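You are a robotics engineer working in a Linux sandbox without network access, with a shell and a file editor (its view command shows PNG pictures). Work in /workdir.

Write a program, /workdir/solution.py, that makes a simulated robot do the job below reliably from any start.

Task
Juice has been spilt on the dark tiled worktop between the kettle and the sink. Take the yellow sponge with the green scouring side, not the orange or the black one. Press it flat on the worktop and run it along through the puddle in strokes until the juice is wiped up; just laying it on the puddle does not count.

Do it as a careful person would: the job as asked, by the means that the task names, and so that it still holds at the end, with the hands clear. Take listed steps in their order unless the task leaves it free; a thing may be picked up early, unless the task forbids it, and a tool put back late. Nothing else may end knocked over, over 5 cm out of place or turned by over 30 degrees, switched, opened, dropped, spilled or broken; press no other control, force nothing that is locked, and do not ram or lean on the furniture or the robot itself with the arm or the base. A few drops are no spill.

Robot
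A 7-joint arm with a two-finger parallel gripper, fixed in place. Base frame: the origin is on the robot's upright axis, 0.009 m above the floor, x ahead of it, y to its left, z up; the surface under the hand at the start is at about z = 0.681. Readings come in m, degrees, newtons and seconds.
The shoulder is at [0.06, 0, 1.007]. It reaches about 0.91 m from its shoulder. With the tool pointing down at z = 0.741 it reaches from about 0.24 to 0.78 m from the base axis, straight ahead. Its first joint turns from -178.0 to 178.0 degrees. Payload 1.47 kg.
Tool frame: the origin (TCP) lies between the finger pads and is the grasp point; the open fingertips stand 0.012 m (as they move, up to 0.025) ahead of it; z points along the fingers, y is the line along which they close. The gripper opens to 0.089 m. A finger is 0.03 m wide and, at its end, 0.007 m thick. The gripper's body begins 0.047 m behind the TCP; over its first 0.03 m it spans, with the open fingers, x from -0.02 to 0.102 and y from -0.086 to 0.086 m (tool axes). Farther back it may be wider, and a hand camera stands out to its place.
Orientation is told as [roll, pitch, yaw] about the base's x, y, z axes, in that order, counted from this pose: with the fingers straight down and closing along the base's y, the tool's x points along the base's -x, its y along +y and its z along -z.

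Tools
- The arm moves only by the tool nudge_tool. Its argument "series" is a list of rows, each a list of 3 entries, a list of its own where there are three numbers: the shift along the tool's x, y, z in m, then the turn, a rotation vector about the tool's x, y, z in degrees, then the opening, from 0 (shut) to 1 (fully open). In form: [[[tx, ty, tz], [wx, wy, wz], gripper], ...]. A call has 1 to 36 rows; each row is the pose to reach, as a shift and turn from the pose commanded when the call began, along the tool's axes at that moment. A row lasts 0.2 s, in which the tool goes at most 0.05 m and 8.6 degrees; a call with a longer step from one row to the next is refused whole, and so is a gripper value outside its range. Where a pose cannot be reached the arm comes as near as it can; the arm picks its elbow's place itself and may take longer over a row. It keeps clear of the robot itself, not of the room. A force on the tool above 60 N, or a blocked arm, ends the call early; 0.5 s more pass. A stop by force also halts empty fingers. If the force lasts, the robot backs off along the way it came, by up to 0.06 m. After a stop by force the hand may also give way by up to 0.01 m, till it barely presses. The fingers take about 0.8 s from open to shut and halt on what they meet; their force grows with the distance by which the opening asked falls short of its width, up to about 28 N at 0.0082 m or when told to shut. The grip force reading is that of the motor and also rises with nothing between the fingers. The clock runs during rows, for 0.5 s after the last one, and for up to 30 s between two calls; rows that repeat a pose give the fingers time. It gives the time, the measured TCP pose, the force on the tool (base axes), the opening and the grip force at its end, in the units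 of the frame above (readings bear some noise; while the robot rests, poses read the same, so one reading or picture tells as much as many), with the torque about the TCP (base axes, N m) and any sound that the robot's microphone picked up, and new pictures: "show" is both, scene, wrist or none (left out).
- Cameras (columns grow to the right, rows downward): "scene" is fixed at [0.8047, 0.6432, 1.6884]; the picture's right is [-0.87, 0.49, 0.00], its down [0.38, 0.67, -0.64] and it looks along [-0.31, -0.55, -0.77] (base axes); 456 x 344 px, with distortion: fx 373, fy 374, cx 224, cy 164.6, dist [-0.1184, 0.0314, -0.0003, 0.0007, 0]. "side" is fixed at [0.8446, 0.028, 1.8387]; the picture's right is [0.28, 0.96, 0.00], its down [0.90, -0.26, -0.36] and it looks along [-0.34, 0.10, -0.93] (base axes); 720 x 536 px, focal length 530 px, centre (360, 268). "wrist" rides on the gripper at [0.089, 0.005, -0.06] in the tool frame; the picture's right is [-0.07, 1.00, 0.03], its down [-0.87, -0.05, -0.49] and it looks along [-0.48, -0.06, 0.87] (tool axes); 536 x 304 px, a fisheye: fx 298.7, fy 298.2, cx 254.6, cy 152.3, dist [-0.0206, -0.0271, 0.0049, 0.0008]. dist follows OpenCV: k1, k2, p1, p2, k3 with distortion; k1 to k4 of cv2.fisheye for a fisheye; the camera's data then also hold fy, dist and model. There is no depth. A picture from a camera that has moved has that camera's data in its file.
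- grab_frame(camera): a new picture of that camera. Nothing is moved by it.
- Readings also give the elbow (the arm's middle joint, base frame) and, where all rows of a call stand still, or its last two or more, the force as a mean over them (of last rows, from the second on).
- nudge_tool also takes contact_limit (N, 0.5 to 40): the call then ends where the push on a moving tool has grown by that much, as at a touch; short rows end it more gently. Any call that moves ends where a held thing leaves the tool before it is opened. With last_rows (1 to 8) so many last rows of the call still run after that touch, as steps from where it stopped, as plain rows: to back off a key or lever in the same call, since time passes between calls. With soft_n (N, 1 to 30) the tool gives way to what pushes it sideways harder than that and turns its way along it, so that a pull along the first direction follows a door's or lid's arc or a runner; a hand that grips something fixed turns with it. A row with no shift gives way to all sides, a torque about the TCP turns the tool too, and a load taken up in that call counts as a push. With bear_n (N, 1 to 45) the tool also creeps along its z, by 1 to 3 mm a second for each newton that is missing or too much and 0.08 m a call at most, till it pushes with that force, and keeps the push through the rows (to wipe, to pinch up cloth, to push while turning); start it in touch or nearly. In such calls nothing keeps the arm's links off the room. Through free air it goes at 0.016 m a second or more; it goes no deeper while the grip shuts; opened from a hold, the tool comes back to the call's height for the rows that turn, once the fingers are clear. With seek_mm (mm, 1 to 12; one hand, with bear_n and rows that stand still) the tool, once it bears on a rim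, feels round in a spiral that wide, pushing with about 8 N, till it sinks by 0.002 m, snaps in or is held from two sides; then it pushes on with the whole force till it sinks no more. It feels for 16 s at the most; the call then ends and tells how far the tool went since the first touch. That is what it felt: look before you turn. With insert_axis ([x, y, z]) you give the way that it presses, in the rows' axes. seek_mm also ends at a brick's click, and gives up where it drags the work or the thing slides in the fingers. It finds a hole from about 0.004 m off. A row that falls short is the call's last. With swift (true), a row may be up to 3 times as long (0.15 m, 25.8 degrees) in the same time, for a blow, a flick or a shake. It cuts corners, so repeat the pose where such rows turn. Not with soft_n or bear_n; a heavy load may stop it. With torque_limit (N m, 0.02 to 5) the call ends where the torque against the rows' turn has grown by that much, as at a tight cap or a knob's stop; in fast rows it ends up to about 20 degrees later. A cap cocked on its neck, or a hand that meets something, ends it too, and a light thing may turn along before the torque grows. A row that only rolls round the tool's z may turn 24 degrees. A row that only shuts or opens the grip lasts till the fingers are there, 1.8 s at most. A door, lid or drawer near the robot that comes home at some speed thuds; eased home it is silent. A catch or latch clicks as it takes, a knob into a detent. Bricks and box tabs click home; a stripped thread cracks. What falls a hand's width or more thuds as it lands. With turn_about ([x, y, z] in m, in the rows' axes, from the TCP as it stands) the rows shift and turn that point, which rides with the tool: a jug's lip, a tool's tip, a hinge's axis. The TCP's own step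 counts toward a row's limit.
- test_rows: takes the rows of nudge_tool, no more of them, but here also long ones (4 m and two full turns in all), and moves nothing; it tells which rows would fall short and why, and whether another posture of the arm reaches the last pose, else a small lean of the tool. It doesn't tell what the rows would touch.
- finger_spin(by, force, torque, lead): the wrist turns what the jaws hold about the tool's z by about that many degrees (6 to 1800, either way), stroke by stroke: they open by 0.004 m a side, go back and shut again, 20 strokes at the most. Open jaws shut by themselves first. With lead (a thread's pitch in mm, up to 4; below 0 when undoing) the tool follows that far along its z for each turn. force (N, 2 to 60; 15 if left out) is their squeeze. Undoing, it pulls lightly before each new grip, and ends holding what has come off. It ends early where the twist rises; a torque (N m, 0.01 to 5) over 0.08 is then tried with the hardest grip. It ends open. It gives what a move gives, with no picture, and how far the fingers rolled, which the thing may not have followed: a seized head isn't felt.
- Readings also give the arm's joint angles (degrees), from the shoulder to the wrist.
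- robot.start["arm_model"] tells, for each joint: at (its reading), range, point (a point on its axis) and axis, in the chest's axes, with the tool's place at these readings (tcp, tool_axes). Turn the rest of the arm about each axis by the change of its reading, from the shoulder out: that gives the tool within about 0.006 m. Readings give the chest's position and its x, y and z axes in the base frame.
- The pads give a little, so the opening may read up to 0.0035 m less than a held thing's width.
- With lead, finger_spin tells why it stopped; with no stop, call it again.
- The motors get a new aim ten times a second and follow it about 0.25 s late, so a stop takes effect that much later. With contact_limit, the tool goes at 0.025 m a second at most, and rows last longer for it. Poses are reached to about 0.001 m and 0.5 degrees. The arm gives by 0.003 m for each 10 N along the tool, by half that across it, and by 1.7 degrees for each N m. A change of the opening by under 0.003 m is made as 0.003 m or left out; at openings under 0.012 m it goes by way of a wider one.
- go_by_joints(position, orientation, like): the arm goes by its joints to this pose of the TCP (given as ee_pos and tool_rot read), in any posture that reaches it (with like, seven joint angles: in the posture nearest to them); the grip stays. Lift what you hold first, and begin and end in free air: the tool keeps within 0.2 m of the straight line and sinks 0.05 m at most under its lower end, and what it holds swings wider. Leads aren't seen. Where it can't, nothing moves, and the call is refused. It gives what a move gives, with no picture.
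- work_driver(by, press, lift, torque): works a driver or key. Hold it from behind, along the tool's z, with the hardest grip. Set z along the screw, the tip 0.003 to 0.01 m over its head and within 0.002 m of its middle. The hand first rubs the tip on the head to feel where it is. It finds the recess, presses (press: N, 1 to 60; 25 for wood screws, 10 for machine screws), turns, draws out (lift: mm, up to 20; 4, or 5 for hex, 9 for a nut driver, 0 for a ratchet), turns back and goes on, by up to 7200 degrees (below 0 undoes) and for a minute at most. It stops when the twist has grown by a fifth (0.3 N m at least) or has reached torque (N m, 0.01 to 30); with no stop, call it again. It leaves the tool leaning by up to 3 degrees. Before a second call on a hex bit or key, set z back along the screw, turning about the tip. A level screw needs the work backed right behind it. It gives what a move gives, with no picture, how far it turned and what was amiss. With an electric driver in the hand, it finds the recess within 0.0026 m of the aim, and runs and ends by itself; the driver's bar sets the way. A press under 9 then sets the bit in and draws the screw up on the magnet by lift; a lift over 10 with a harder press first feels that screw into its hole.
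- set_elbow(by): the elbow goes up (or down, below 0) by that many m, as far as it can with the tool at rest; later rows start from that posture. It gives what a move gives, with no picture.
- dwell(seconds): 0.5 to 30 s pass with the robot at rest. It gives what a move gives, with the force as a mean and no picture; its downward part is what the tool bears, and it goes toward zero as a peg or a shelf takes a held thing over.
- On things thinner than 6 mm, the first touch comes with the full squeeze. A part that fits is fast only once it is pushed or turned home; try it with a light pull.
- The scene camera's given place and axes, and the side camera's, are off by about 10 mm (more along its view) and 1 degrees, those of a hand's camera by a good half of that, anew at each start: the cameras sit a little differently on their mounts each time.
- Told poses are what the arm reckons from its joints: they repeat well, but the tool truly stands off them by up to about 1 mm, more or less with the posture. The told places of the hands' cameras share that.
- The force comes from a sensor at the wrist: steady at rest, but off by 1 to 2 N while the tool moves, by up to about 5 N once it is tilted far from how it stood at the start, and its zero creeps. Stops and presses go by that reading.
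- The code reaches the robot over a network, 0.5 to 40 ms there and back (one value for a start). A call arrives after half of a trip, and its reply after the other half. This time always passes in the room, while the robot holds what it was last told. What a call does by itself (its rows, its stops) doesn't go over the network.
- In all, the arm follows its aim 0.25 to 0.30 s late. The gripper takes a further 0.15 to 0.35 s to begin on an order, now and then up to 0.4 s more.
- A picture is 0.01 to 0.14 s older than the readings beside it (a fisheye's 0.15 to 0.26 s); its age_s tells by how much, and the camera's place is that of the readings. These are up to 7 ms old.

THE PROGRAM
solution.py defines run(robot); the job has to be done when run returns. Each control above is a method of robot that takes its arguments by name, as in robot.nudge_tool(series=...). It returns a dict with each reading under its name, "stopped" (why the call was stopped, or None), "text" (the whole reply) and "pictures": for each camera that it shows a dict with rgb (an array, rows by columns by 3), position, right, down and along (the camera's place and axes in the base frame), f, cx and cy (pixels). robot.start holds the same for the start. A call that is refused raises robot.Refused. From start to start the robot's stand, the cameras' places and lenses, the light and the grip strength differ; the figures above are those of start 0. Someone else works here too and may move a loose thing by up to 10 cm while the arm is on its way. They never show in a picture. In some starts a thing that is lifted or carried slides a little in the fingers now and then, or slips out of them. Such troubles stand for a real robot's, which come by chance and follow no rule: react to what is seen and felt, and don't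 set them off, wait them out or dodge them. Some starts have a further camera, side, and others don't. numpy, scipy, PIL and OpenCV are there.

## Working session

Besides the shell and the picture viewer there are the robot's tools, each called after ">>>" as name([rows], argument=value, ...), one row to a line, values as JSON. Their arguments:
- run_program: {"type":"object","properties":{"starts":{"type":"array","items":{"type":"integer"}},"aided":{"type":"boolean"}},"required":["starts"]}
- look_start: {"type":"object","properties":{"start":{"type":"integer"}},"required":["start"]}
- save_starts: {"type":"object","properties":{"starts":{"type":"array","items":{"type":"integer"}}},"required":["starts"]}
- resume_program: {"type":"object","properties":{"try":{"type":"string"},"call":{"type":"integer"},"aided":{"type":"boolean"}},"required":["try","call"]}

Start 0 reads:
clock: 0.0
ee_pos: [0.3645, -0.1699, 1.0782]
tool_rot: [0.0, 0.0, 0.0]
wrist_force: [0.0, 0.0, 0.0]
torque: [0.0, 0.0, 0.0]
opening: 0.0889
gripper_force: 0.0
joint angles: [-36.2, -25.3, 5.5, 122.9, 2.4, 82.3, 148.5]
elbow: [-0.0001, 0.05, 1.2941]
chest position: [0.0001, 0.0, 1.007]
chest axes: [[1.0, 0.0, 0.0], [0.0, 1.0, 0.0], [0.0, 0.0, 1.0]]
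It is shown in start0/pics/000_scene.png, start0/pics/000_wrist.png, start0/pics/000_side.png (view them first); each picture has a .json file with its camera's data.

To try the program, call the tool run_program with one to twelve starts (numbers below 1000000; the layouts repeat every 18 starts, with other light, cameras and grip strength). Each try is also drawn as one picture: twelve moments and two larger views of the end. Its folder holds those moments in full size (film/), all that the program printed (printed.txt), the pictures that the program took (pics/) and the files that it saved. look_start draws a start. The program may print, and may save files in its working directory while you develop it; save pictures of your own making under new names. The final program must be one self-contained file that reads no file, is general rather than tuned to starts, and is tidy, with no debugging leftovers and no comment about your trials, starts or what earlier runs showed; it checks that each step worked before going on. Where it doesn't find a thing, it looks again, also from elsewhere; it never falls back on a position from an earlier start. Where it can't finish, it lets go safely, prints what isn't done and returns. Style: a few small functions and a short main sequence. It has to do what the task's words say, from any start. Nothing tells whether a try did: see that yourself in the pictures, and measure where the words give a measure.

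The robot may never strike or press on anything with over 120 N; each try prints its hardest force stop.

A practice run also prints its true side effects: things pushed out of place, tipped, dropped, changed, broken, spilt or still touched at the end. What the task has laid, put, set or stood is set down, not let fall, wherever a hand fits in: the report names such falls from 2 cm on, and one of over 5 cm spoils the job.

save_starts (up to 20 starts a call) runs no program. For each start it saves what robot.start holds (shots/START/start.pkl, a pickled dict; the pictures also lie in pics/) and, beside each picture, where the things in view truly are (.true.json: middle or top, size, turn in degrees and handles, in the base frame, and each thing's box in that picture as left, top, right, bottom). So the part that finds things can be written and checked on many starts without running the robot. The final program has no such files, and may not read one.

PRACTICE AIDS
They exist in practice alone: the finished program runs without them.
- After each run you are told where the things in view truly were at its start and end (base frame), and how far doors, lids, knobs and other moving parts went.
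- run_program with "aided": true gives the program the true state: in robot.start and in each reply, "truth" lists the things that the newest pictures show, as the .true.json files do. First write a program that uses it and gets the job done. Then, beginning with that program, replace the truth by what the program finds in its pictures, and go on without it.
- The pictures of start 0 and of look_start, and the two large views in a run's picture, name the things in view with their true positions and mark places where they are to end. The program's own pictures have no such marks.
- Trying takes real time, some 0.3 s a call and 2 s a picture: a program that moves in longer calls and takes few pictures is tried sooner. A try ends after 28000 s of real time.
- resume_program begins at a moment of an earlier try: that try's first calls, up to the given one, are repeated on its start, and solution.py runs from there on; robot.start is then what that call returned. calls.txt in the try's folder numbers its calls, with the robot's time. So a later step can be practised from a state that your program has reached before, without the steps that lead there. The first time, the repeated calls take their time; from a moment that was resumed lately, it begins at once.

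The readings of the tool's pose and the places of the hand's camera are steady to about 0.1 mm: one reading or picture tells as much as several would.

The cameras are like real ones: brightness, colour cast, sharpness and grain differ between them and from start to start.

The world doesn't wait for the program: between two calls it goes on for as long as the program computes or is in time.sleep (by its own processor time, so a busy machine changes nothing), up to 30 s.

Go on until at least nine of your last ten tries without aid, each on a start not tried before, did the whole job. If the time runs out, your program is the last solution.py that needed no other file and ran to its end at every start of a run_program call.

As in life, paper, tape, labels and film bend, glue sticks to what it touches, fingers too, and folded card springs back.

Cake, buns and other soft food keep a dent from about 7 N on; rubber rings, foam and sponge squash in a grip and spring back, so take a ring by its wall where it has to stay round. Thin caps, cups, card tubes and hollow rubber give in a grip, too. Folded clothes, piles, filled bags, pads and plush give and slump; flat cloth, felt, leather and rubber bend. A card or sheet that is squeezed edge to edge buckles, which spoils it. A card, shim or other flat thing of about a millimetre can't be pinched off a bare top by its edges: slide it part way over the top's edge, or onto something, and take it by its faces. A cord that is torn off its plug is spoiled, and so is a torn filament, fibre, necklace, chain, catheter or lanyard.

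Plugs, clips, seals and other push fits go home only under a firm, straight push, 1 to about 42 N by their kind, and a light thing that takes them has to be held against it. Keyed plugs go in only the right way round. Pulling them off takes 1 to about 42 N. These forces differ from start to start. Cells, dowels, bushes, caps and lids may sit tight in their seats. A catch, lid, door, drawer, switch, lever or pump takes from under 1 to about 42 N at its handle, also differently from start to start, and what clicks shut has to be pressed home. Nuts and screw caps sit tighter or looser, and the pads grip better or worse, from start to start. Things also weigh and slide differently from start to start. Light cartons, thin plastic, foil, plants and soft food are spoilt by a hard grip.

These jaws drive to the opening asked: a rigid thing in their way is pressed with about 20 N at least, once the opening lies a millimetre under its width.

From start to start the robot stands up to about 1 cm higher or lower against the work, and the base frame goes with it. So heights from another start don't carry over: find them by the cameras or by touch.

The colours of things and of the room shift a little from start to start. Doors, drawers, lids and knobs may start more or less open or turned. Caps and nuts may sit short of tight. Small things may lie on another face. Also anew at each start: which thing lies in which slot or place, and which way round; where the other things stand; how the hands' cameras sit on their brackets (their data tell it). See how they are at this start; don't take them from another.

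View /workdir/start0/pics/000_scene.png

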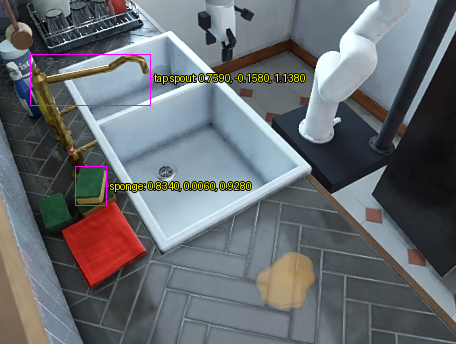

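View /workdir/start0/pics/000_wrist.png

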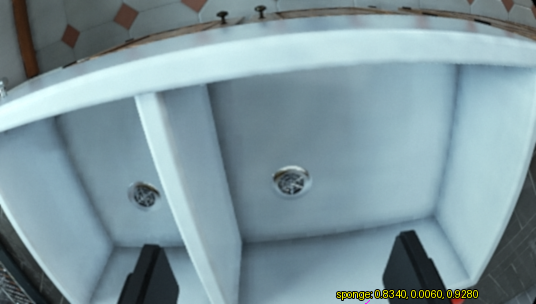

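View /workdir/start0/pics/000_side.png

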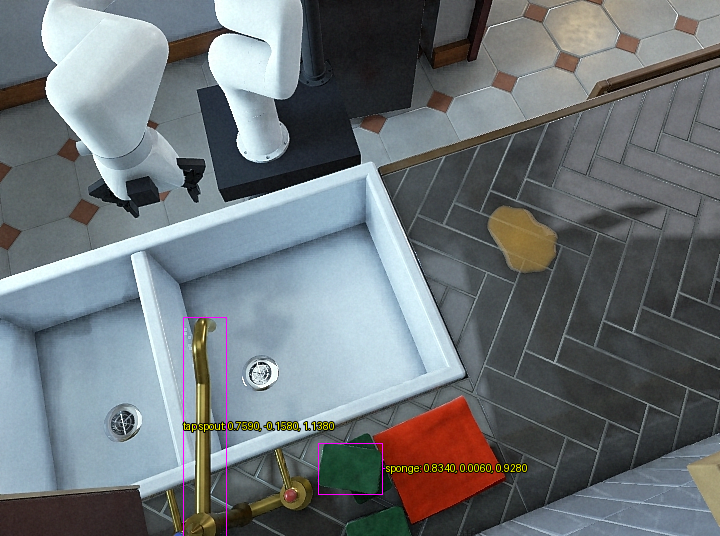

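```bash
cd /workdir; find . -type f | head -100; for f in start0/pics/*.json; do echo $f; cat $f; echo; done; nproc; python3 -c "import cv2, numpy, scipy; print(cv2.__version__, numpy.__version__, scipy.__version__)"
```

```text
./start0/pics/000_scene.png
./start0/pics/000_wrist.json
./start0/pics/000_scene.json
./start0/pics/000_wrist.png
./start0/pics/000_side.json
./start0/pics/000_side.png
start0/pics/000_scene.json
{"position": [0.8047, 0.6432, 1.6884], "right": [-0.8708, 0.4916, 0.0], "down": [0.3789, 0.6712, -0.6372], "along": [-0.3132, -0.5549, -0.7707], "f": 373.0, "cx": 224.0, "cy": 164.6, "fy": 374.0, "dist": [-0.1184, 0.0314, -0.0003, 0.0007, 0], "model": "radial", "age_s": 0.111}
start0/pics/000_side.json
{"position": [0.8446, 0.028, 1.8387], "right": [0.2783, 0.9605, 0.0], "down": [0.8972, -0.2599, -0.3572], "along": [-0.3431, 0.0994, -0.934], "f": 530.1, "cx": 360.0, "cy": 268.0, "age_s": 0.099}
start0/pics/000_wrist.json
{"position": [0.2746, -0.1651, 1.1397], "right": [0.0724, 0.997, -0.0266], "down": [0.8731, -0.0504, 0.4849], "along": [0.4821, -0.0583, -0.8742], "f": 298.7, "cx": 254.6, "cy": 152.3, "fy": 298.2, "dist": [-0.0206, -0.0271, 0.0049, 0.0008], "model": "fisheye", "age_s": 0.193}
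2
4.12.0 2.3.5 1.16.1
```

>>> save_starts(starts=[0,1,2,3,4,5,6,7,8,9,10,11,12,13,14,15,16,17])

```text
shots/0: start.pkl, pics/000_scene.true.json, pics/000_wrist.true.json, pics/000_side.true.json
shots/1: start.pkl, pics/000_scene.true.json, pics/000_wrist.true.json, pics/000_side.true.json
shots/2: start.pkl, pics/000_scene.true.json, pics/000_wrist.true.json, pics/000_side.true.json
shots/3: start.pkl, pics/000_scene.true.json, pics/000_wrist.true.json, pics/000_side.true.json
shots/4: start.pkl, pics/000_scene.true.json, pics/000_wrist.true.json, pics/000_side.true.json
shots/5: start.pkl, pics/000_scene.true.json, pics/000_wrist.true.json, pics/000_side.true.json
shots/6: start.pkl, pics/000_scene.true.json, pics/000_wrist.true.json, pics/000_side.true.json
shots/7: start.pkl, pics/000_scene.true.json, pics/000_wrist.true.json, pics/000_side.true.json
shots/8: start.pkl, pics/000_scene.true.json, pics/000_wrist.true.json, pics/000_side.true.json
shots/9: start.pkl, pics/000_scene.true.json, pics/000_wrist.true.json, pics/000_side.true.json
shots/10: start.pkl, pics/000_scene.true.json, pics/000_wrist.true.json, pics/000_side.true.json
shots/11: start.pkl, pics/000_scene.true.json, pics/000_wrist.true.json, pics/000_side.true.json
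shots/12: start.pkl, pics/000_scene.true.json, pics/000_wrist.true.json, pics/000_side.true.json
shots/13: start.pkl, pics/000_scene.true.json, pics/000_wrist.true.json, pics/000_side.true.json
shots/14: start.pkl, pics/000_scene.true.json, pics/000_wrist.true.json, pics/000_side.true.json
shots/15: start.pkl, pics/000_scene.true.json, pics/000_wrist.true.json, pics/000_side.true.json
shots/16: start.pkl, pics/000_scene.true.json, pics/000_wrist.true.json, pics/000_side.true.json
shots/17: start.pkl, pics/000_scene.true.json, pics/000_wrist.true.json, pics/000_side.true.json
```

```bash
cd /workdir; ls -R shots/0; for f in shots/0/pics/*.true.json; do echo $f; cat $f; echo; done; python3 -c "
import pickle
d=pickle.load(open('shots/0/start.pkl','rb'))
for k,v in d.items():
    if k=='pictures':
        for c,p in v.items(): print(c,{a:(b.shape if a=='rgb' else b) for a,b in p.items()})
    else: print(k,':',v)
"
```

```text
shots/0:
pics
start.pkl

shots/0/pics:
000_scene.json
000_scene.png
000_scene.true.json
000_side.json
000_side.png
000_side.true.json
000_wrist.json
000_wrist.png
000_wrist.true.json
shots/0/pics/000_scene.true.json
{"time_s": 0.0, "things": [{"name": "sponge", "centre": [0.834, 0.006, 0.928], "corners": [[0.843, -0.047, 0.941], [0.88, 0.034, 0.916], [0.826, 0.059, 0.916], [0.789, -0.023, 0.941]], "top_z": 0.944, "box": [75, 166, 106, 205]}, {"name": "tap spout", "centre": [0.759, -0.158, 1.138], "handles": [[0.725, -0.152, 1.141]], "moves": "turns", "axis": [0.0, 0.0, 1.0], "pivot": [0.853, -0.175, 1.081], "now": -14.0, "shut_open": [0.0, 60.0], "box": [30, 54, 150, 105]}]}
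shots/0/pics/000_side.true.json
{"time_s": 0.0, "things": [{"name": "sponge", "centre": [0.834, 0.006, 0.928], "corners": [[0.843, -0.047, 0.941], [0.88, 0.034, 0.916], [0.826, 0.059, 0.916], [0.789, -0.023, 0.941]], "top_z": 0.944, "box": [318, 443, 382, 494]}, {"name": "tap spout", "centre": [0.759, -0.158, 1.138], "handles": [[0.725, -0.152, 1.141]], "moves": "turns", "axis": [0.0, 0.0, 1.0], "pivot": [0.853, -0.175, 1.081], "now": -14.0, "shut_open": [0.0, 60.0], "box": [183, 317, 226, 536]}]}
shots/0/pics/000_wrist.true.json
{"time_s": 0.0, "things": [{"name": "sponge", "centre": [0.834, 0.006, 0.928], "corners": [[0.843, -0.047, 0.941], [0.88, 0.034, 0.916], [0.826, 0.059, 0.916], [0.789, -0.023, 0.941]], "top_z": 0.944, "box": [337, 327, 402, 367]}, {"name": "tap spout", "centre": [0.759, -0.158, 1.138], "handles": [[0.725, -0.152, 1.141]], "moves": "turns", "axis": [0.0, 0.0, 1.0], "pivot": [0.853, -0.175, 1.081], "now": -14.0, "shut_open": [0.0, 60.0]}]}
stopped : None
text : clock: 0.0
ee_pos: [0.3645, -0.1699, 1.0782]
tool_rot: [0.0, 0.0, 0.0]
wrist_force: [0.0, 0.0, 0.0]
torque: [0.0, 0.0, 0.0]
opening: 0.0889
gripper_force: 0.0
joint angles: [-36.2, -25.3, 5.5, 122.9, 2.4, 82.3, 148.5]
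elbow: [-0.0001, 0.05, 1.2941]
chest position: [0.0001, 0.0, 1.007]
chest axes: [[1.0, 0.0, 0.0], [0.0, 1.0, 0.0], [0.0, 0.0, 1.0]]
clock : 0.0
ee_pos : [0.3645, -0.1699, 1.0782]
tool_rot : [0.0, 0.0, 0.0]
wrist_force : [0.0, 0.0, 0.0]
torque : [0.0, 0.0, 0.0]
opening : 0.0889
gripper_force : 0.0
joint angles : [-36.2, -25.3, 5.5, 122.9, 2.4, 82.3, 148.5]
elbow : [-0.0001, 0.05, 1.2941]
chest position : [0.0001, 0.0, 1.007]
chest axes : [[1.0, 0.0, 0.0], [0.0, 1.0, 0.0], [0.0, 0.0, 1.0]]
scene {'position': array([0.8047, 0.6432, 1.6884]), 'right': array([-0.8708,  0.4916,  0.    ]), 'down': array([ 0.3789,  0.6712, -0.6372]), 'along': array([-0.3132, -0.5549, -0.7707]), 'f': 373.0, 'cx': 224.0, 'cy': 164.6, 'fy': 374.0, 'dist': array([-0.1184,  0.0314, -0.0003,  0.0007,  0.    ]), 'model': 'radial', 'age_s': 0.111, 'rgb': (344, 456, 3)}
wrist {'position': array([ 0.2746, -0.1651,  1.1397]), 'right': array([ 0.0724,  0.997 , -0.0266]), 'down': array([ 0.8731, -0.0504,  0.4849]), 'along': array([ 0.4821, -0.0583, -0.8742]), 'f': 298.7, 'cx': 254.6, 'cy': 152.3, 'fy': 298.2, 'dist': array([-0.0206, -0.0271,  0.0049,  0.0008]), 'model': 'fisheye', 'age_s': 0.193, 'rgb': (304, 536, 3)}
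side {'position': array([0.8446, 0.028 , 1.8387]), 'right': array([0.2783, 0.9605, 0.    ]), 'down': array([ 0.8972, -0.2599, -0.3572]), 'along': array([-0.3431,  0.0994, -0.934 ]), 'f': 530.1, 'cx': 360.0, 'cy': 268.0, 'age_s': 0.099, 'rgb': (536, 720, 3)}
arm_model : {'at': [-36.16, -25.3, 5.47, 122.91, 2.36, 82.3, 148.45], 'range': [[-175.0, 175.0], [-116.0, 118.0], [-175.0, 175.0], [-3.0, 181.0], [-175.0, 175.0], [-95.0, 178.0], [-175.0, 175.0]], 'point': [[0.06, 0.0, 0.0], [0.06, 0.0, 0.0], [-0.0411, 0.0739, 0.2649], [0.0, 0.0501, 0.2872], [0.2998, -0.1301, 0.3181], [0.2998, -0.1301, 0.3181], [0.3646, -0.1699, 0.221]], 'axis': [[0.0, 0.0, 1.0], [0.5901, 0.8074, 0.0], [-0.3451, 0.2522, 0.9041], [0.5177, 0.8546, -0.0408], [0.8447, -0.5182, -0.134], [0.5229, 0.8524, 0.0], [-0.0001, 0.0001, -1.0]], 'slides': [False, False, False, False, False, False, False], 'tcp': [0.3646, -0.1698, 0.0712], 'tool_axes': [[-1.0, -0.0003, 0.0001], [-0.0003, 1.0, 0.0001], [-0.0001, 0.0001, -1.0]]}
```

```bash
cd /workdir; cat > sheet.py <<'E'
import pickle,json,sys,cv2,numpy as np
def sheet(ims,cols,name):
    h=max(i.shape[0] for i in ims);w=max(i.shape[1] for i in ims)
    rows=(len(ims)+cols-1)//cols
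    o=np.zeros((rows*h,cols*w,3),np.uint8)
    for k,i in enumerate(ims):
        o[k//cols*h:k//cols*h+i.shape[0],k%cols*w:k%cols*w+i.shape[1]]=i
    cv2.imwrite(name,o)
if __name__=='__main__':
  for cam in ['scene','side']:
    ims=[]
    for s in range(18):
        d=pickle.load(open(f'shots/{s}/start.pkl','rb'))
        if cam in d['pictures']:
            im=d['pictures'][cam]['rgb'][:,:,::-1].copy()
            cv2.putText(im,str(s),(5,20),0,0.7,(255,0,255),2)
            ims.append(im)
    if cam=='scene':
        sheet(ims[:9],3,'v_scene_a.png');sheet(ims[9:],3,'v_scene_b.png')
    else:
        for k in range(3): sheet(ims[6*k:6*k+6],3,f'v_side_{k}.png')
  for s in range(18):
    d=pickle.load(open(f'shots/{s}/start.pkl','rb'))
    t=json.load(open(f'shots/{s}/pics/000_scene.true.json'))
    print(s,d['ee_pos'],d['tool_rot'],[ (c,np.round(p['position'],2).tolist(),p['rgb'].shape[:2],round(p['f'])) for c,p in d['pictures'].items() if c!='wrist'])
    for th in t['things']: print('    ',{k:v for k,v in th.items() if k in('name','centre','corners','top_z','now','size','turn','pivot')})
E
python3 sheet.py
```

```text
0 [0.3645, -0.1699, 1.0782] [0.0, 0.0, 0.0] [('scene', [0.8, 0.64, 1.69], (344, 456), 373), ('side', [0.84, 0.03, 1.84], (536, 720), 530)]
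     {'name': 'sponge', 'centre': [0.834, 0.006, 0.928], 'corners': [[0.843, -0.047, 0.941], [0.88, 0.034, 0.916], [0.826, 0.059, 0.916], [0.789, -0.023, 0.941]], 'top_z': 0.944}
     {'name': 'tap spout', 'centre': [0.759, -0.158, 1.138], 'pivot': [0.853, -0.175, 1.081], 'now': -14.0}
1 [0.3604, -0.3206, 1.0737] [0.0, 0.0, 0.1] [('scene', [0.86, 0.09, 1.64], (344, 456), 428), ('side', [0.27, -0.38, 1.82], (536, 720), 612)]
     {'name': 'sponge', 'centre': [0.558, -0.653, 0.929], 'corners': [[0.565, -0.706, 0.942], [0.61, -0.667, 0.942], [0.551, -0.599, 0.942], [0.506, -0.639, 0.916]], 'top_z': 0.945}
     {'name': 'tap spout', 'centre': [0.348, -0.709, 1.138], 'pivot': [0.397, -0.791, 1.081], 'now': -14.0}
     {'name': 'sponge', 'centre': [0.54, -0.651, 0.897], 'corners': [[0.486, -0.645, 0.884], [0.555, -0.702, 0.884], [0.593, -0.657, 0.91], [0.525, -0.599, 0.884]], 'top_z': 0.912}
     {'name': 'hot tap lever', 'centre': [0.445, -0.719, 0.961], 'pivot': [0.457, -0.731, 0.951], 'now': 0.0}
     {'name': 'red dish cloth', 'centre': [0.649, -0.585, 0.886], 'corners': [[0.535, -0.599, 0.884], [0.649, -0.695, 0.883], [0.764, -0.568, 0.884], [0.649, -0.472, 0.884]], 'top_z': 0.893}
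2 [0.1928, -0.3611, 1.1429] [0.0, 0.0, 0.0] [('scene', [0.58, 0.45, 1.89], (344, 456), 427), ('side', [0.6, -0.55, 1.85], (536, 720), 540)]
     {'name': 'sponge', 'centre': [0.475, -0.694, 0.928], 'corners': [[0.428, -0.719, 0.941], [0.517, -0.728, 0.941], [0.523, -0.668, 0.915], [0.434, -0.659, 0.915]], 'top_z': 0.944}
     {'name': 'tap spout', 'centre': [0.276, -0.713, 1.137], 'pivot': [0.319, -0.798, 1.08], 'now': -14.0}
     {'name': 'hot tap lever', 'centre': [0.372, -0.73, 0.96], 'pivot': [0.383, -0.743, 0.95], 'now': 0.0}
3 [0.3906, 0.0261, 1.1604] [-0.1, 0.0, 0.0] [('scene', [0.63, 0.24, 1.62], (344, 456), 412), ('side', [0.47, -0.44, 1.9], (536, 720), 518)]
     {'name': 'sponge', 'centre': [0.491, -0.704, 0.943], 'corners': [[0.438, -0.717, 0.93], [0.483, -0.757, 0.93], [0.543, -0.69, 0.955], [0.499, -0.65, 0.955]], 'top_z': 0.959}
     {'name': 'teaspoon', 'centre': [0.494, -0.095, 0.745], 'size': [0.136, 0.028, 0.006]}
     {'name': 'teaspoon', 'centre': [0.533, -0.064, 0.745], 'size': [0.136, 0.028, 0.006]}
4 [0.1949, -0.3948, 1.1171] [0.0, 0.0, 0.0] [('scene', [1.03, -0.16, 1.61], (344, 456), 395), ('side', [0.52, -0.66, 1.84], (536, 720), 497)]
     {'name': 'sponge', 'centre': [0.473, -0.725, 0.929], 'corners': [[0.463, -0.778, 0.942], [0.518, -0.754, 0.942], [0.482, -0.672, 0.916], [0.427, -0.696, 0.93]], 'top_z': 0.945}
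     {'name': 'tap spout', 'centre': [0.277, -0.747, 1.139], 'pivot': [0.319, -0.833, 1.082], 'now': -14.0}
     {'name': 'hot tap lever', 'centre': [0.373, -0.765, 0.961], 'pivot': [0.384, -0.778, 0.952], 'now': 0.0}
5 [0.3811, -0.2282, 1.076] [0.0, 0.0, 0.0] [('scene', [0.75, 0.25, 1.56], (344, 456), 401), ('side', [0.08, -0.29, 2.13], (536, 720), 736)]
     {'name': 'sponge', 'centre': [0.552, -0.637, 0.935], 'corners': [[0.516, -0.677, 0.923], [0.603, -0.656, 0.948], [0.589, -0.598, 0.948], [0.502, -0.619, 0.922]], 'top_z': 0.951}
6 [0.4488, -0.0524, 1.1023] [0.0, -0.1, 0.0] [('scene', [0.9, 0.17, 1.65], (344, 456), 391), ('side', [0.63, -0.41, 1.84], (536, 720), 485)]
     {'name': 'sponge', 'centre': [0.632, -0.577, 0.931], 'corners': [[0.601, -0.622, 0.944], [0.685, -0.589, 0.944], [0.663, -0.533, 0.944], [0.579, -0.566, 0.918]], 'top_z': 0.947}
7 [0.3166, -0.2907, 1.1421] [0.1, 0.0, 0.0] [('scene', [0.72, 0.46, 1.75], (344, 456), 373), ('side', [0.88, 0.05, 2.23], (536, 720), 736)]
     {'name': 'sponge', 'centre': [0.842, -0.208, 0.939], 'corners': [[0.82, -0.257, 0.951], [0.879, -0.247, 0.951], [0.864, -0.158, 0.926], [0.805, -0.168, 0.926]], 'top_z': 0.954}
     {'name': 'tap spout', 'centre': [0.733, -0.361, 1.148], 'pivot': [0.824, -0.392, 1.091], 'now': -14.0}
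8 [0.1714, -0.3608, 1.1654] [-0.1, 0.0, 0.0] [('scene', [0.47, 0.23, 1.6], (344, 456), 364), ('side', [0.58, -0.54, 1.84], (536, 720), 534)]
     {'name': 'sponge', 'centre': [0.518, -0.666, 0.93], 'corners': [[0.516, -0.72, 0.917], [0.567, -0.689, 0.943], [0.52, -0.612, 0.943], [0.469, -0.644, 0.917]], 'top_z': 0.945}
     {'name': 'tap spout', 'centre': [0.309, -0.705, 1.139], 'pivot': [0.35, -0.792, 1.082], 'now': -14.0}
9 [0.1602, -0.3414, 1.0954] [0.0, 0.0, 0.0] [('scene', [0.79, 0.16, 1.63], (344, 456), 384), ('side', [0.69, -0.4, 1.84], (536, 720), 681)]
     {'name': 'sponge', 'centre': [0.536, -0.618, 0.934], 'corners': [[0.496, -0.653, 0.921], [0.554, -0.669, 0.921], [0.577, -0.582, 0.946], [0.519, -0.567, 0.946]], 'top_z': 0.949}
     {'name': 'tap spout', 'centre': [0.342, -0.676, 1.143], 'pivot': [0.388, -0.76, 1.086], 'now': -14.0}
10 [0.2642, -0.2833, 1.1538] [0.0, -0.1, -0.1] [('scene', [0.57, 0.22, 1.71], (344, 456), 358), ('side', [0.86, -0.32, 1.8], (536, 720), 656)]
     {'name': 'sponge', 'centre': [0.66, -0.532, 0.931], 'corners': [[0.666, -0.585, 0.918], [0.712, -0.547, 0.943], [0.655, -0.478, 0.943], [0.609, -0.516, 0.918]], 'top_z': 0.946}
     {'name': 'tap spout', 'centre': [0.456, -0.613, 1.14], 'pivot': [0.513, -0.69, 1.083], 'now': -14.0}
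11 [0.11, -0.5058, 1.0886] [0.0, 0.0, 0.0] [('scene', [1.08, 0.25, 1.86], (344, 456), 419), ('side', [0.56, -0.27, 1.9], (536, 720), 552)]
     {'name': 'sponge', 'centre': [0.526, -0.653, 0.941], 'corners': [[0.528, -0.707, 0.928], [0.577, -0.671, 0.954], [0.523, -0.599, 0.954], [0.475, -0.635, 0.928]], 'top_z': 0.957}
     {'name': 'tap spout', 'centre': [0.312, -0.701, 1.151], 'pivot': [0.356, -0.786, 1.094], 'now': -14.0}
     {'name': 'cold tap lever', 'centre': [0.28, -0.829, 0.973], 'pivot': [0.292, -0.842, 0.963], 'now': 0.0}
     {'name': 'hot tap lever', 'centre': [0.408, -0.717, 0.973], 'pivot': [0.42, -0.73, 0.963], 'now': 0.0}
     {'name': 'dish brush', 'centre': [0.306, -0.83, 1.338], 'size': [0.06, 0.036, 0.249]}
     {'name': 'washing-up liquid', 'centre': [0.199, -0.92, 0.978], 'size': [0.06, 0.04, 0.17]}
12 [0.4259, 0.0154, 1.1359] [0.0, 0.0, 0.0] [('scene', [1.12, 0.41, 1.8], (344, 456), 423), ('side', [0.83, -0.27, 1.83], (536, 720), 626)]
     {'name': 'sponge', 'centre': [0.611, -0.598, 0.939], 'corners': [[0.622, -0.651, 0.952], [0.664, -0.608, 0.926], [0.599, -0.545, 0.926], [0.558, -0.589, 0.952]], 'top_z': 0.955}
     {'name': 'teaspoon', 'centre': [0.502, 0.027, 0.741], 'size': [0.136, 0.028, 0.006]}
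     {'name': 'teaspoon', 'centre': [0.533, 0.066, 0.741], 'size': [0.136, 0.028, 0.006]}
     {'name': 'teaspoon', 'centre': [0.564, 0.106, 0.741], 'size': [0.136, 0.028, 0.006]}
     {'name': 'china cupboard right drawer', 'centre': [0.636, 0.113, 0.763], 'now': 0.0749}
     {'name': 'teaspoon', 'centre': [0.595, 0.145, 0.741], 'size': [0.136, 0.028, 0.006]}
13 [0.3811, -0.0889, 1.1122] [0.0, 0.0, 0.0] [('scene', [1.07, -0.02, 1.63], (344, 456), 369), ('side', [0.44, -0.32, 1.88], (536, 720), 611)]
     {'name': 'sponge', 'centre': [0.587, -0.621, 0.947], 'corners': [[0.578, -0.675, 0.96], [0.633, -0.65, 0.934], [0.596, -0.568, 0.934], [0.542, -0.593, 0.96]], 'top_z': 0.963}
     {'name': 'teaspoon', 'centre': [0.531, 0.012, 0.749], 'size': [0.136, 0.028, 0.006]}
14 [0.3487, -0.384, 1.0994] [0.0, 0.0, 0.1] [('scene', [0.98, -0.06, 1.69], (344, 456), 376), ('side', [0.41, -0.55, 1.84], (536, 720), 588)]
     {'name': 'sponge', 'centre': [0.552, -0.639, 0.938], 'corners': [[0.499, -0.634, 0.951], [0.568, -0.691, 0.951], [0.606, -0.645, 0.925], [0.537, -0.588, 0.925]], 'top_z': 0.954}
     {'name': 'tap spout', 'centre': [0.371, -0.682, 1.147], 'pivot': [0.422, -0.763, 1.09], 'now': -14.0}
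     {'name': 'hot tap lever', 'centre': [0.468, -0.689, 0.97], 'pivot': [0.481, -0.701, 0.96], 'now': 0.0}
     {'name': 'sponge', 'centre': [0.561, -0.619, 0.906], 'corners': [[0.508, -0.614, 0.907], [0.578, -0.67, 0.919], [0.615, -0.623, 0.893], [0.545, -0.567, 0.893]], 'top_z': 0.921}
     {'name': 'red dish cloth', 'centre': [0.669, -0.55, 0.895], 'corners': [[0.555, -0.567, 0.893], [0.672, -0.66, 0.893], [0.783, -0.53, 0.893], [0.666, -0.437, 0.893]], 'top_z': 0.902}
     {'name': 'cold tap lever', 'centre': [0.351, -0.812, 0.97], 'pivot': [0.364, -0.824, 0.96], 'now': 0.0}
15 [0.1484, -0.3724, 1.1601] [0.0, 0.0, 0.1] [('scene', [1.04, 0.21, 1.52], (344, 456), 400), ('side', [0.62, -0.14, 1.89], (536, 720), 570)]
     {'name': 'sponge', 'centre': [0.656, -0.566, 0.939], 'corners': [[0.614, -0.6, 0.926], [0.704, -0.592, 0.952], [0.698, -0.532, 0.952], [0.609, -0.54, 0.926]], 'top_z': 0.955}
     {'name': 'tap spout', 'centre': [0.448, -0.643, 1.148], 'pivot': [0.506, -0.718, 1.091], 'now': -14.0}
16 [0.4069, -0.1083, 1.1419] [0.0, 0.0, 0.0] [('scene', [0.99, 0.07, 1.65], (344, 456), 409), ('side', [0.42, -0.08, 1.84], (536, 720), 522)]
     {'name': 'sponge', 'centre': [0.591, -0.624, 0.944], 'corners': [[0.575, -0.676, 0.952], [0.634, -0.656, 0.931], [0.607, -0.571, 0.936], [0.548, -0.591, 0.957]], 'top_z': 0.964}
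17 [0.3104, -0.0798, 1.1557] [0.0, 0.0, 0.0] [('scene', [-0.01, -0.87, 1.9], (344, 456), 427), ('side', [0.73, -0.46, 1.81], (536, 720), 579)]
     {'name': 'sponge', 'centre': [0.559, -0.607, 0.933], 'corners': [[0.506, -0.617, 0.946], [0.589, -0.652, 0.92], [0.612, -0.597, 0.946], [0.53, -0.562, 0.946]], 'top_z': 0.949}
```

View /workdir/v_scene_a.png

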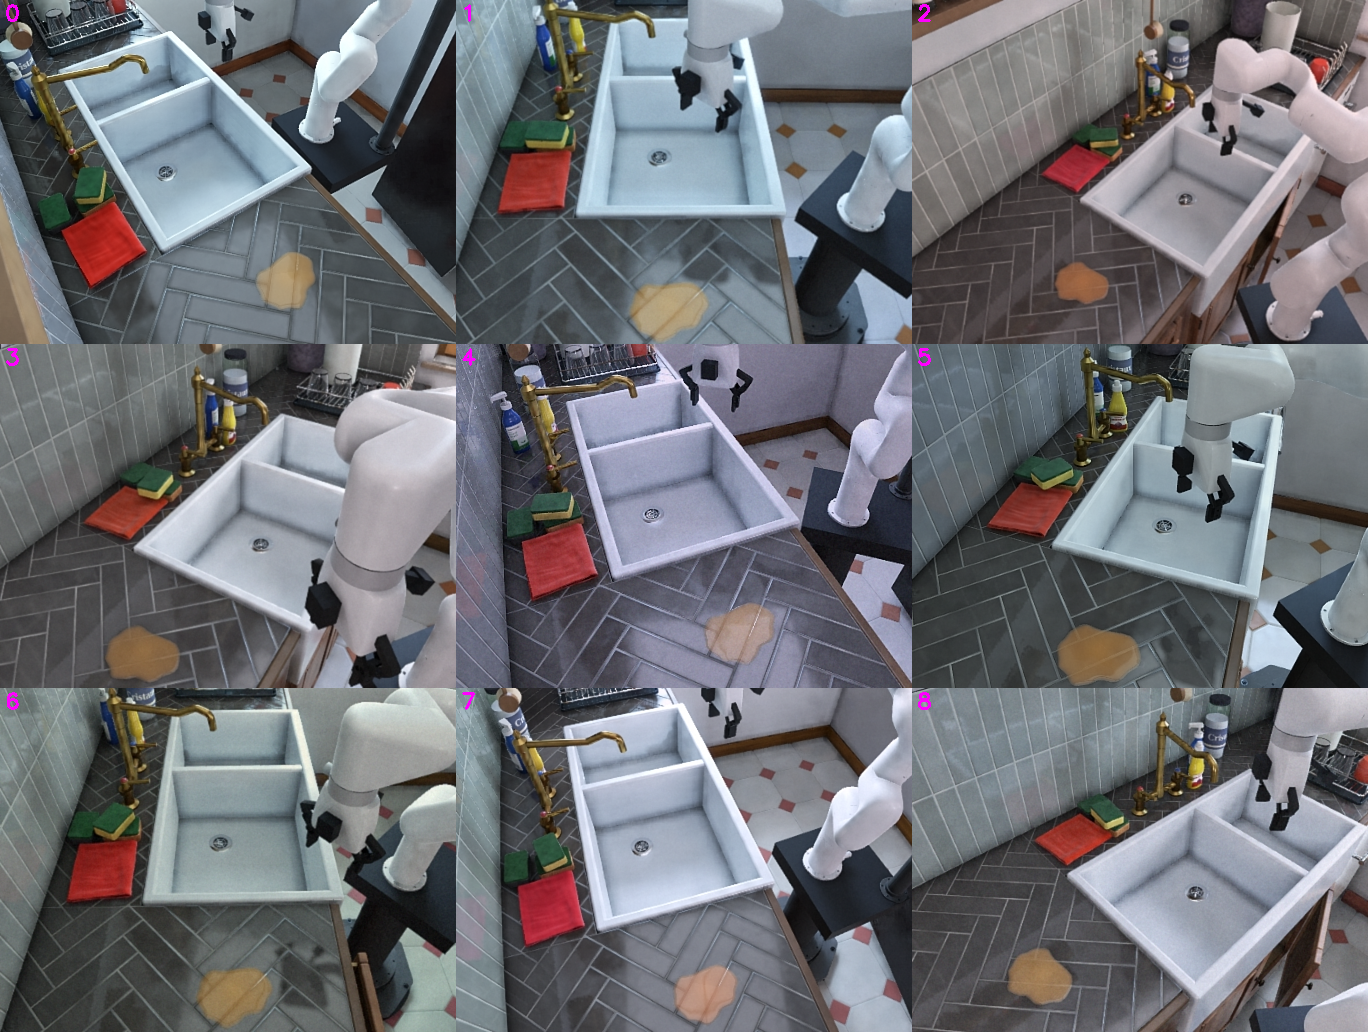

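View /workdir/v_scene_b.png

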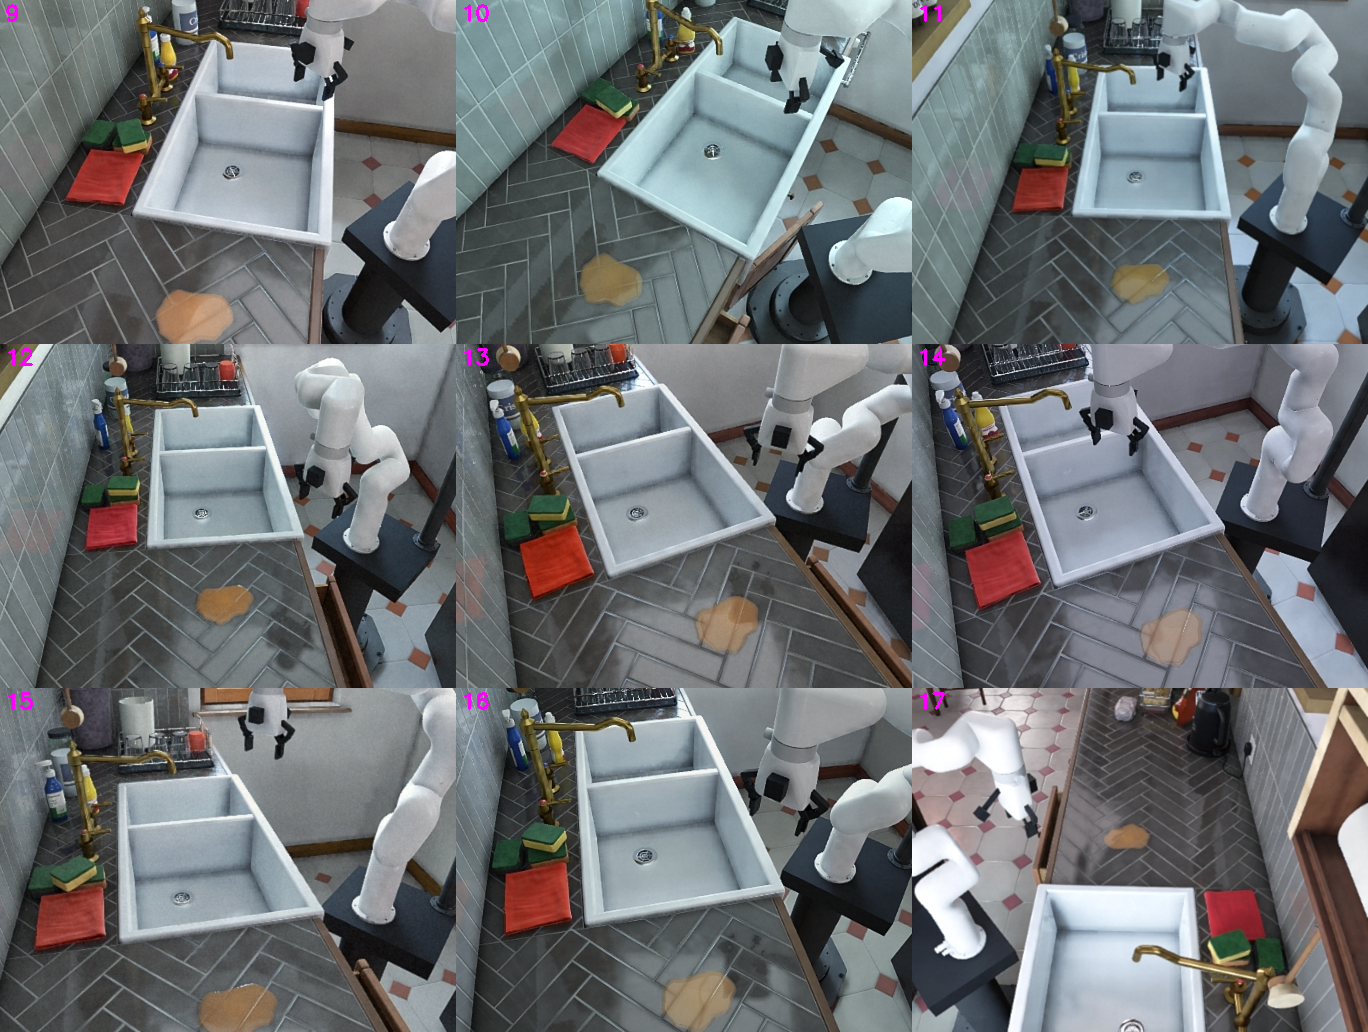

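```bash
cd /workdir; cat > crops.py <<'E'
import pickle,json,sys,cv2,numpy as np
from sheet import sheet
for cam in ['scene','side']:
    ims=[]
    for s in range(18):
        d=pickle.load(open(f'shots/{s}/start.pkl','rb'))
        t=json.load(open(f'shots/{s}/pics/000_{cam}.true.json'))
        sp=[x for x in t['things'] if x['name']=='sponge']
        im=d['pictures'][cam]['rgb'][:,:,::-1].copy()
        if not sp or 'box' not in sp[0]:
            ims.append(np.zeros((300,300,3),np.uint8));continue
        b=sp[0]['box'];cx,cy=(b[0]+b[2])//2,(b[1]+b[3])//2
        r=50 if cam=='scene' else 75
        im=cv2.copyMakeBorder(im,200,200,200,200,0)
        c=cv2.resize(im[cy+200-r:cy+200+r,cx+200-r:cx+200+r],(300,300),interpolation=cv2.INTER_CUBIC)
        cv2.putText(c,str(s),(5,20),0,0.7,(255,0,255),2)
        ims.append(c)
    sheet(ims,6,f'v_crop_{cam}.png')
E
python3 crops.py
```

```text
(no output)
```

View /workdir/v_crop_scene.png

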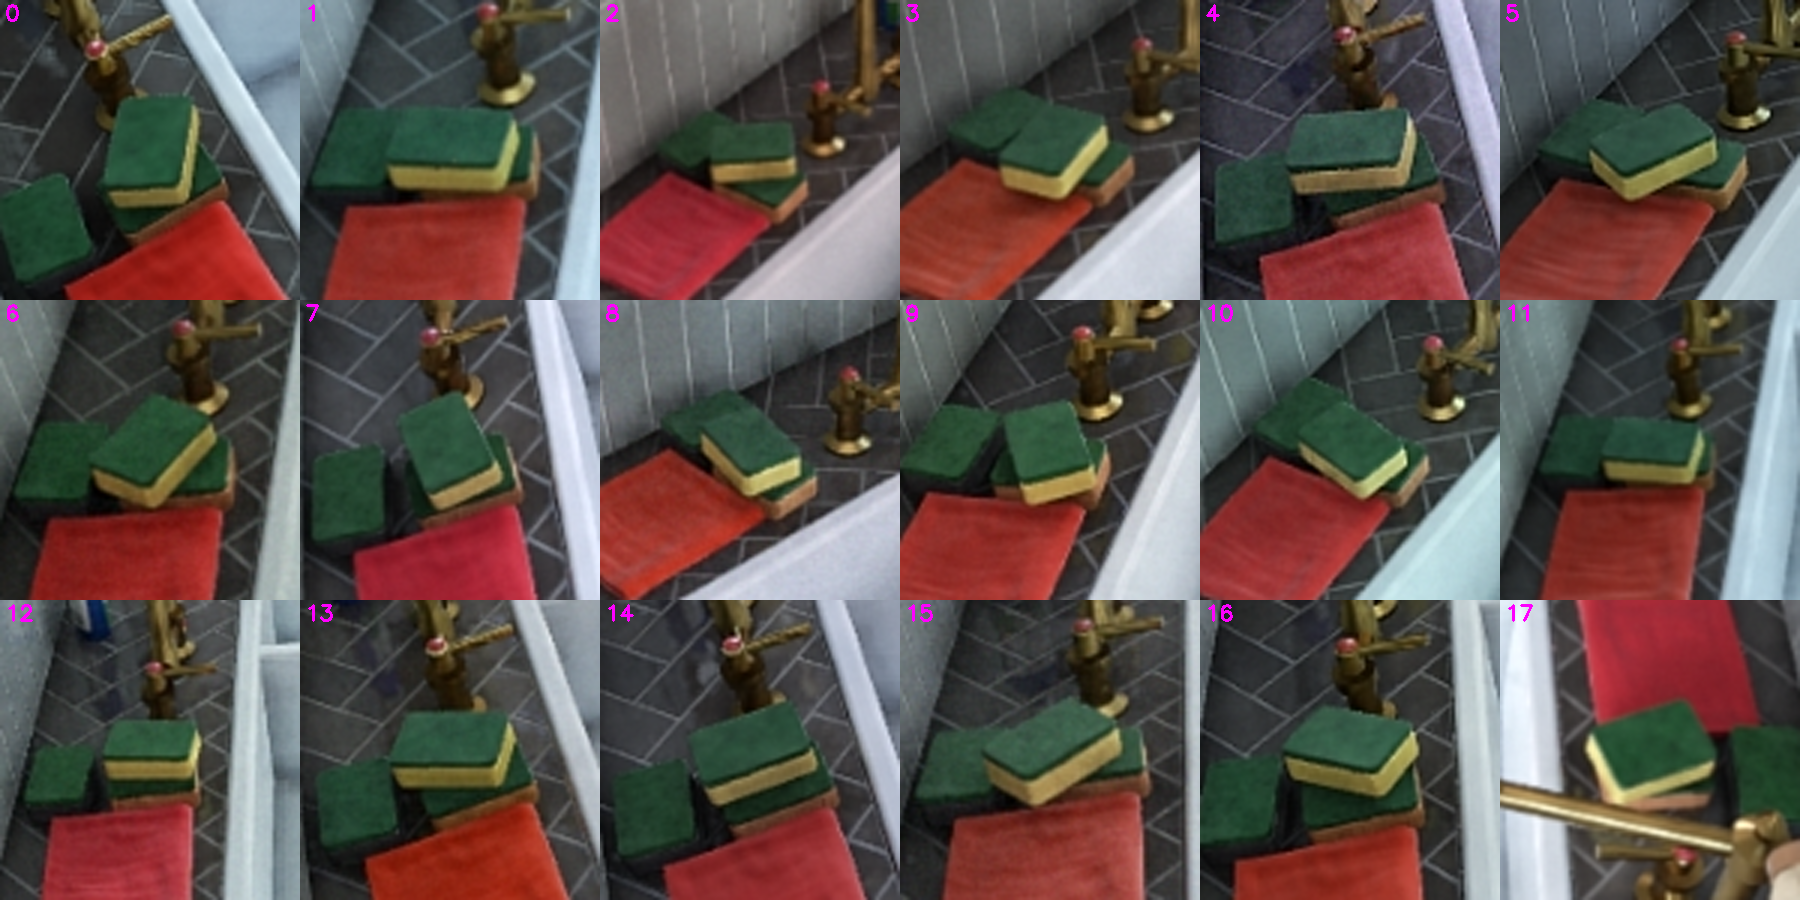

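View /workdir/v_crop_side.png

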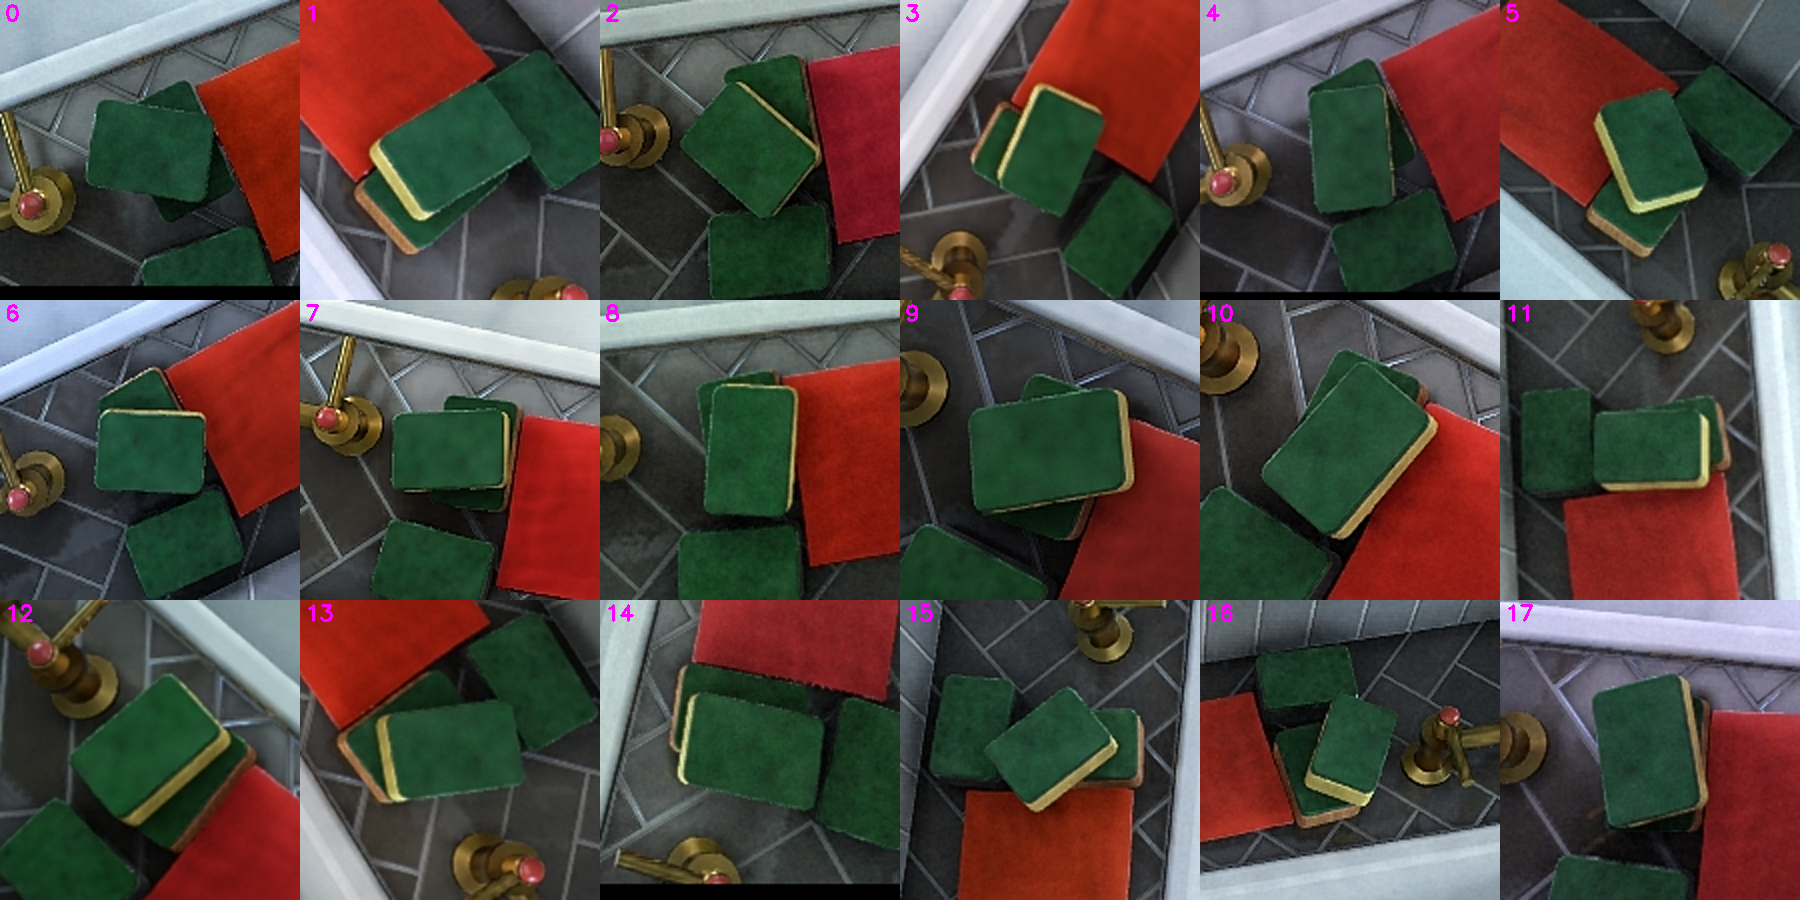

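>>> save_starts(starts=[18,19,20,21,22,23,24,25,26,27,28,29,30,31,32,33,34,35])

```text
shots/18: start.pkl, pics/000_scene.true.json, pics/000_wrist.true.json, pics/000_side.true.json
shots/19: start.pkl, pics/000_scene.true.json, pics/000_wrist.true.json, pics/000_side.true.json
shots/20: start.pkl, pics/000_scene.true.json, pics/000_wrist.true.json, pics/000_side.true.json
shots/21: start.pkl, pics/000_scene.true.json, pics/000_wrist.true.json, pics/000_side.true.json
shots/22: start.pkl, pics/000_scene.true.json, pics/000_wrist.true.json, pics/000_side.true.json
shots/23: start.pkl, pics/000_scene.true.json, pics/000_wrist.true.json, pics/000_side.true.json
shots/24: start.pkl, pics/000_scene.true.json, pics/000_wrist.true.json, pics/000_side.true.json
shots/25: start.pkl, pics/000_scene.true.json, pics/000_wrist.true.json, pics/000_side.true.json
shots/26: start.pkl, pics/000_scene.true.json, pics/000_wrist.true.json, pics/000_side.true.json
shots/27: start.pkl, pics/000_scene.true.json, pics/000_wrist.true.json, pics/000_side.true.json
shots/28: start.pkl, pics/000_scene.true.json, pics/000_wrist.true.json, pics/000_side.true.json
shots/29: start.pkl, pics/000_scene.true.json, pics/000_wrist.true.json, pics/000_side.true.json
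shots/30: start.pkl, pics/000_scene.true.json, pics/000_wrist.true.json, pics/000_side.true.json
shots/31: start.pkl, pics/000_scene.true.json, pics/000_wrist.true.json, pics/000_side.true.json
shots/32: start.pkl, pics/000_scene.true.json, pics/000_wrist.true.json, pics/000_side.true.json
shots/33: start.pkl, pics/000_scene.true.json, pics/000_wrist.true.json, pics/000_side.true.json
shots/34: start.pkl, pics/000_scene.true.json, pics/000_wrist.true.json, pics/000_side.true.json
shots/35: start.pkl, pics/000_scene.true.json, pics/000_wrist.true.json, pics/000_side.true.json
```

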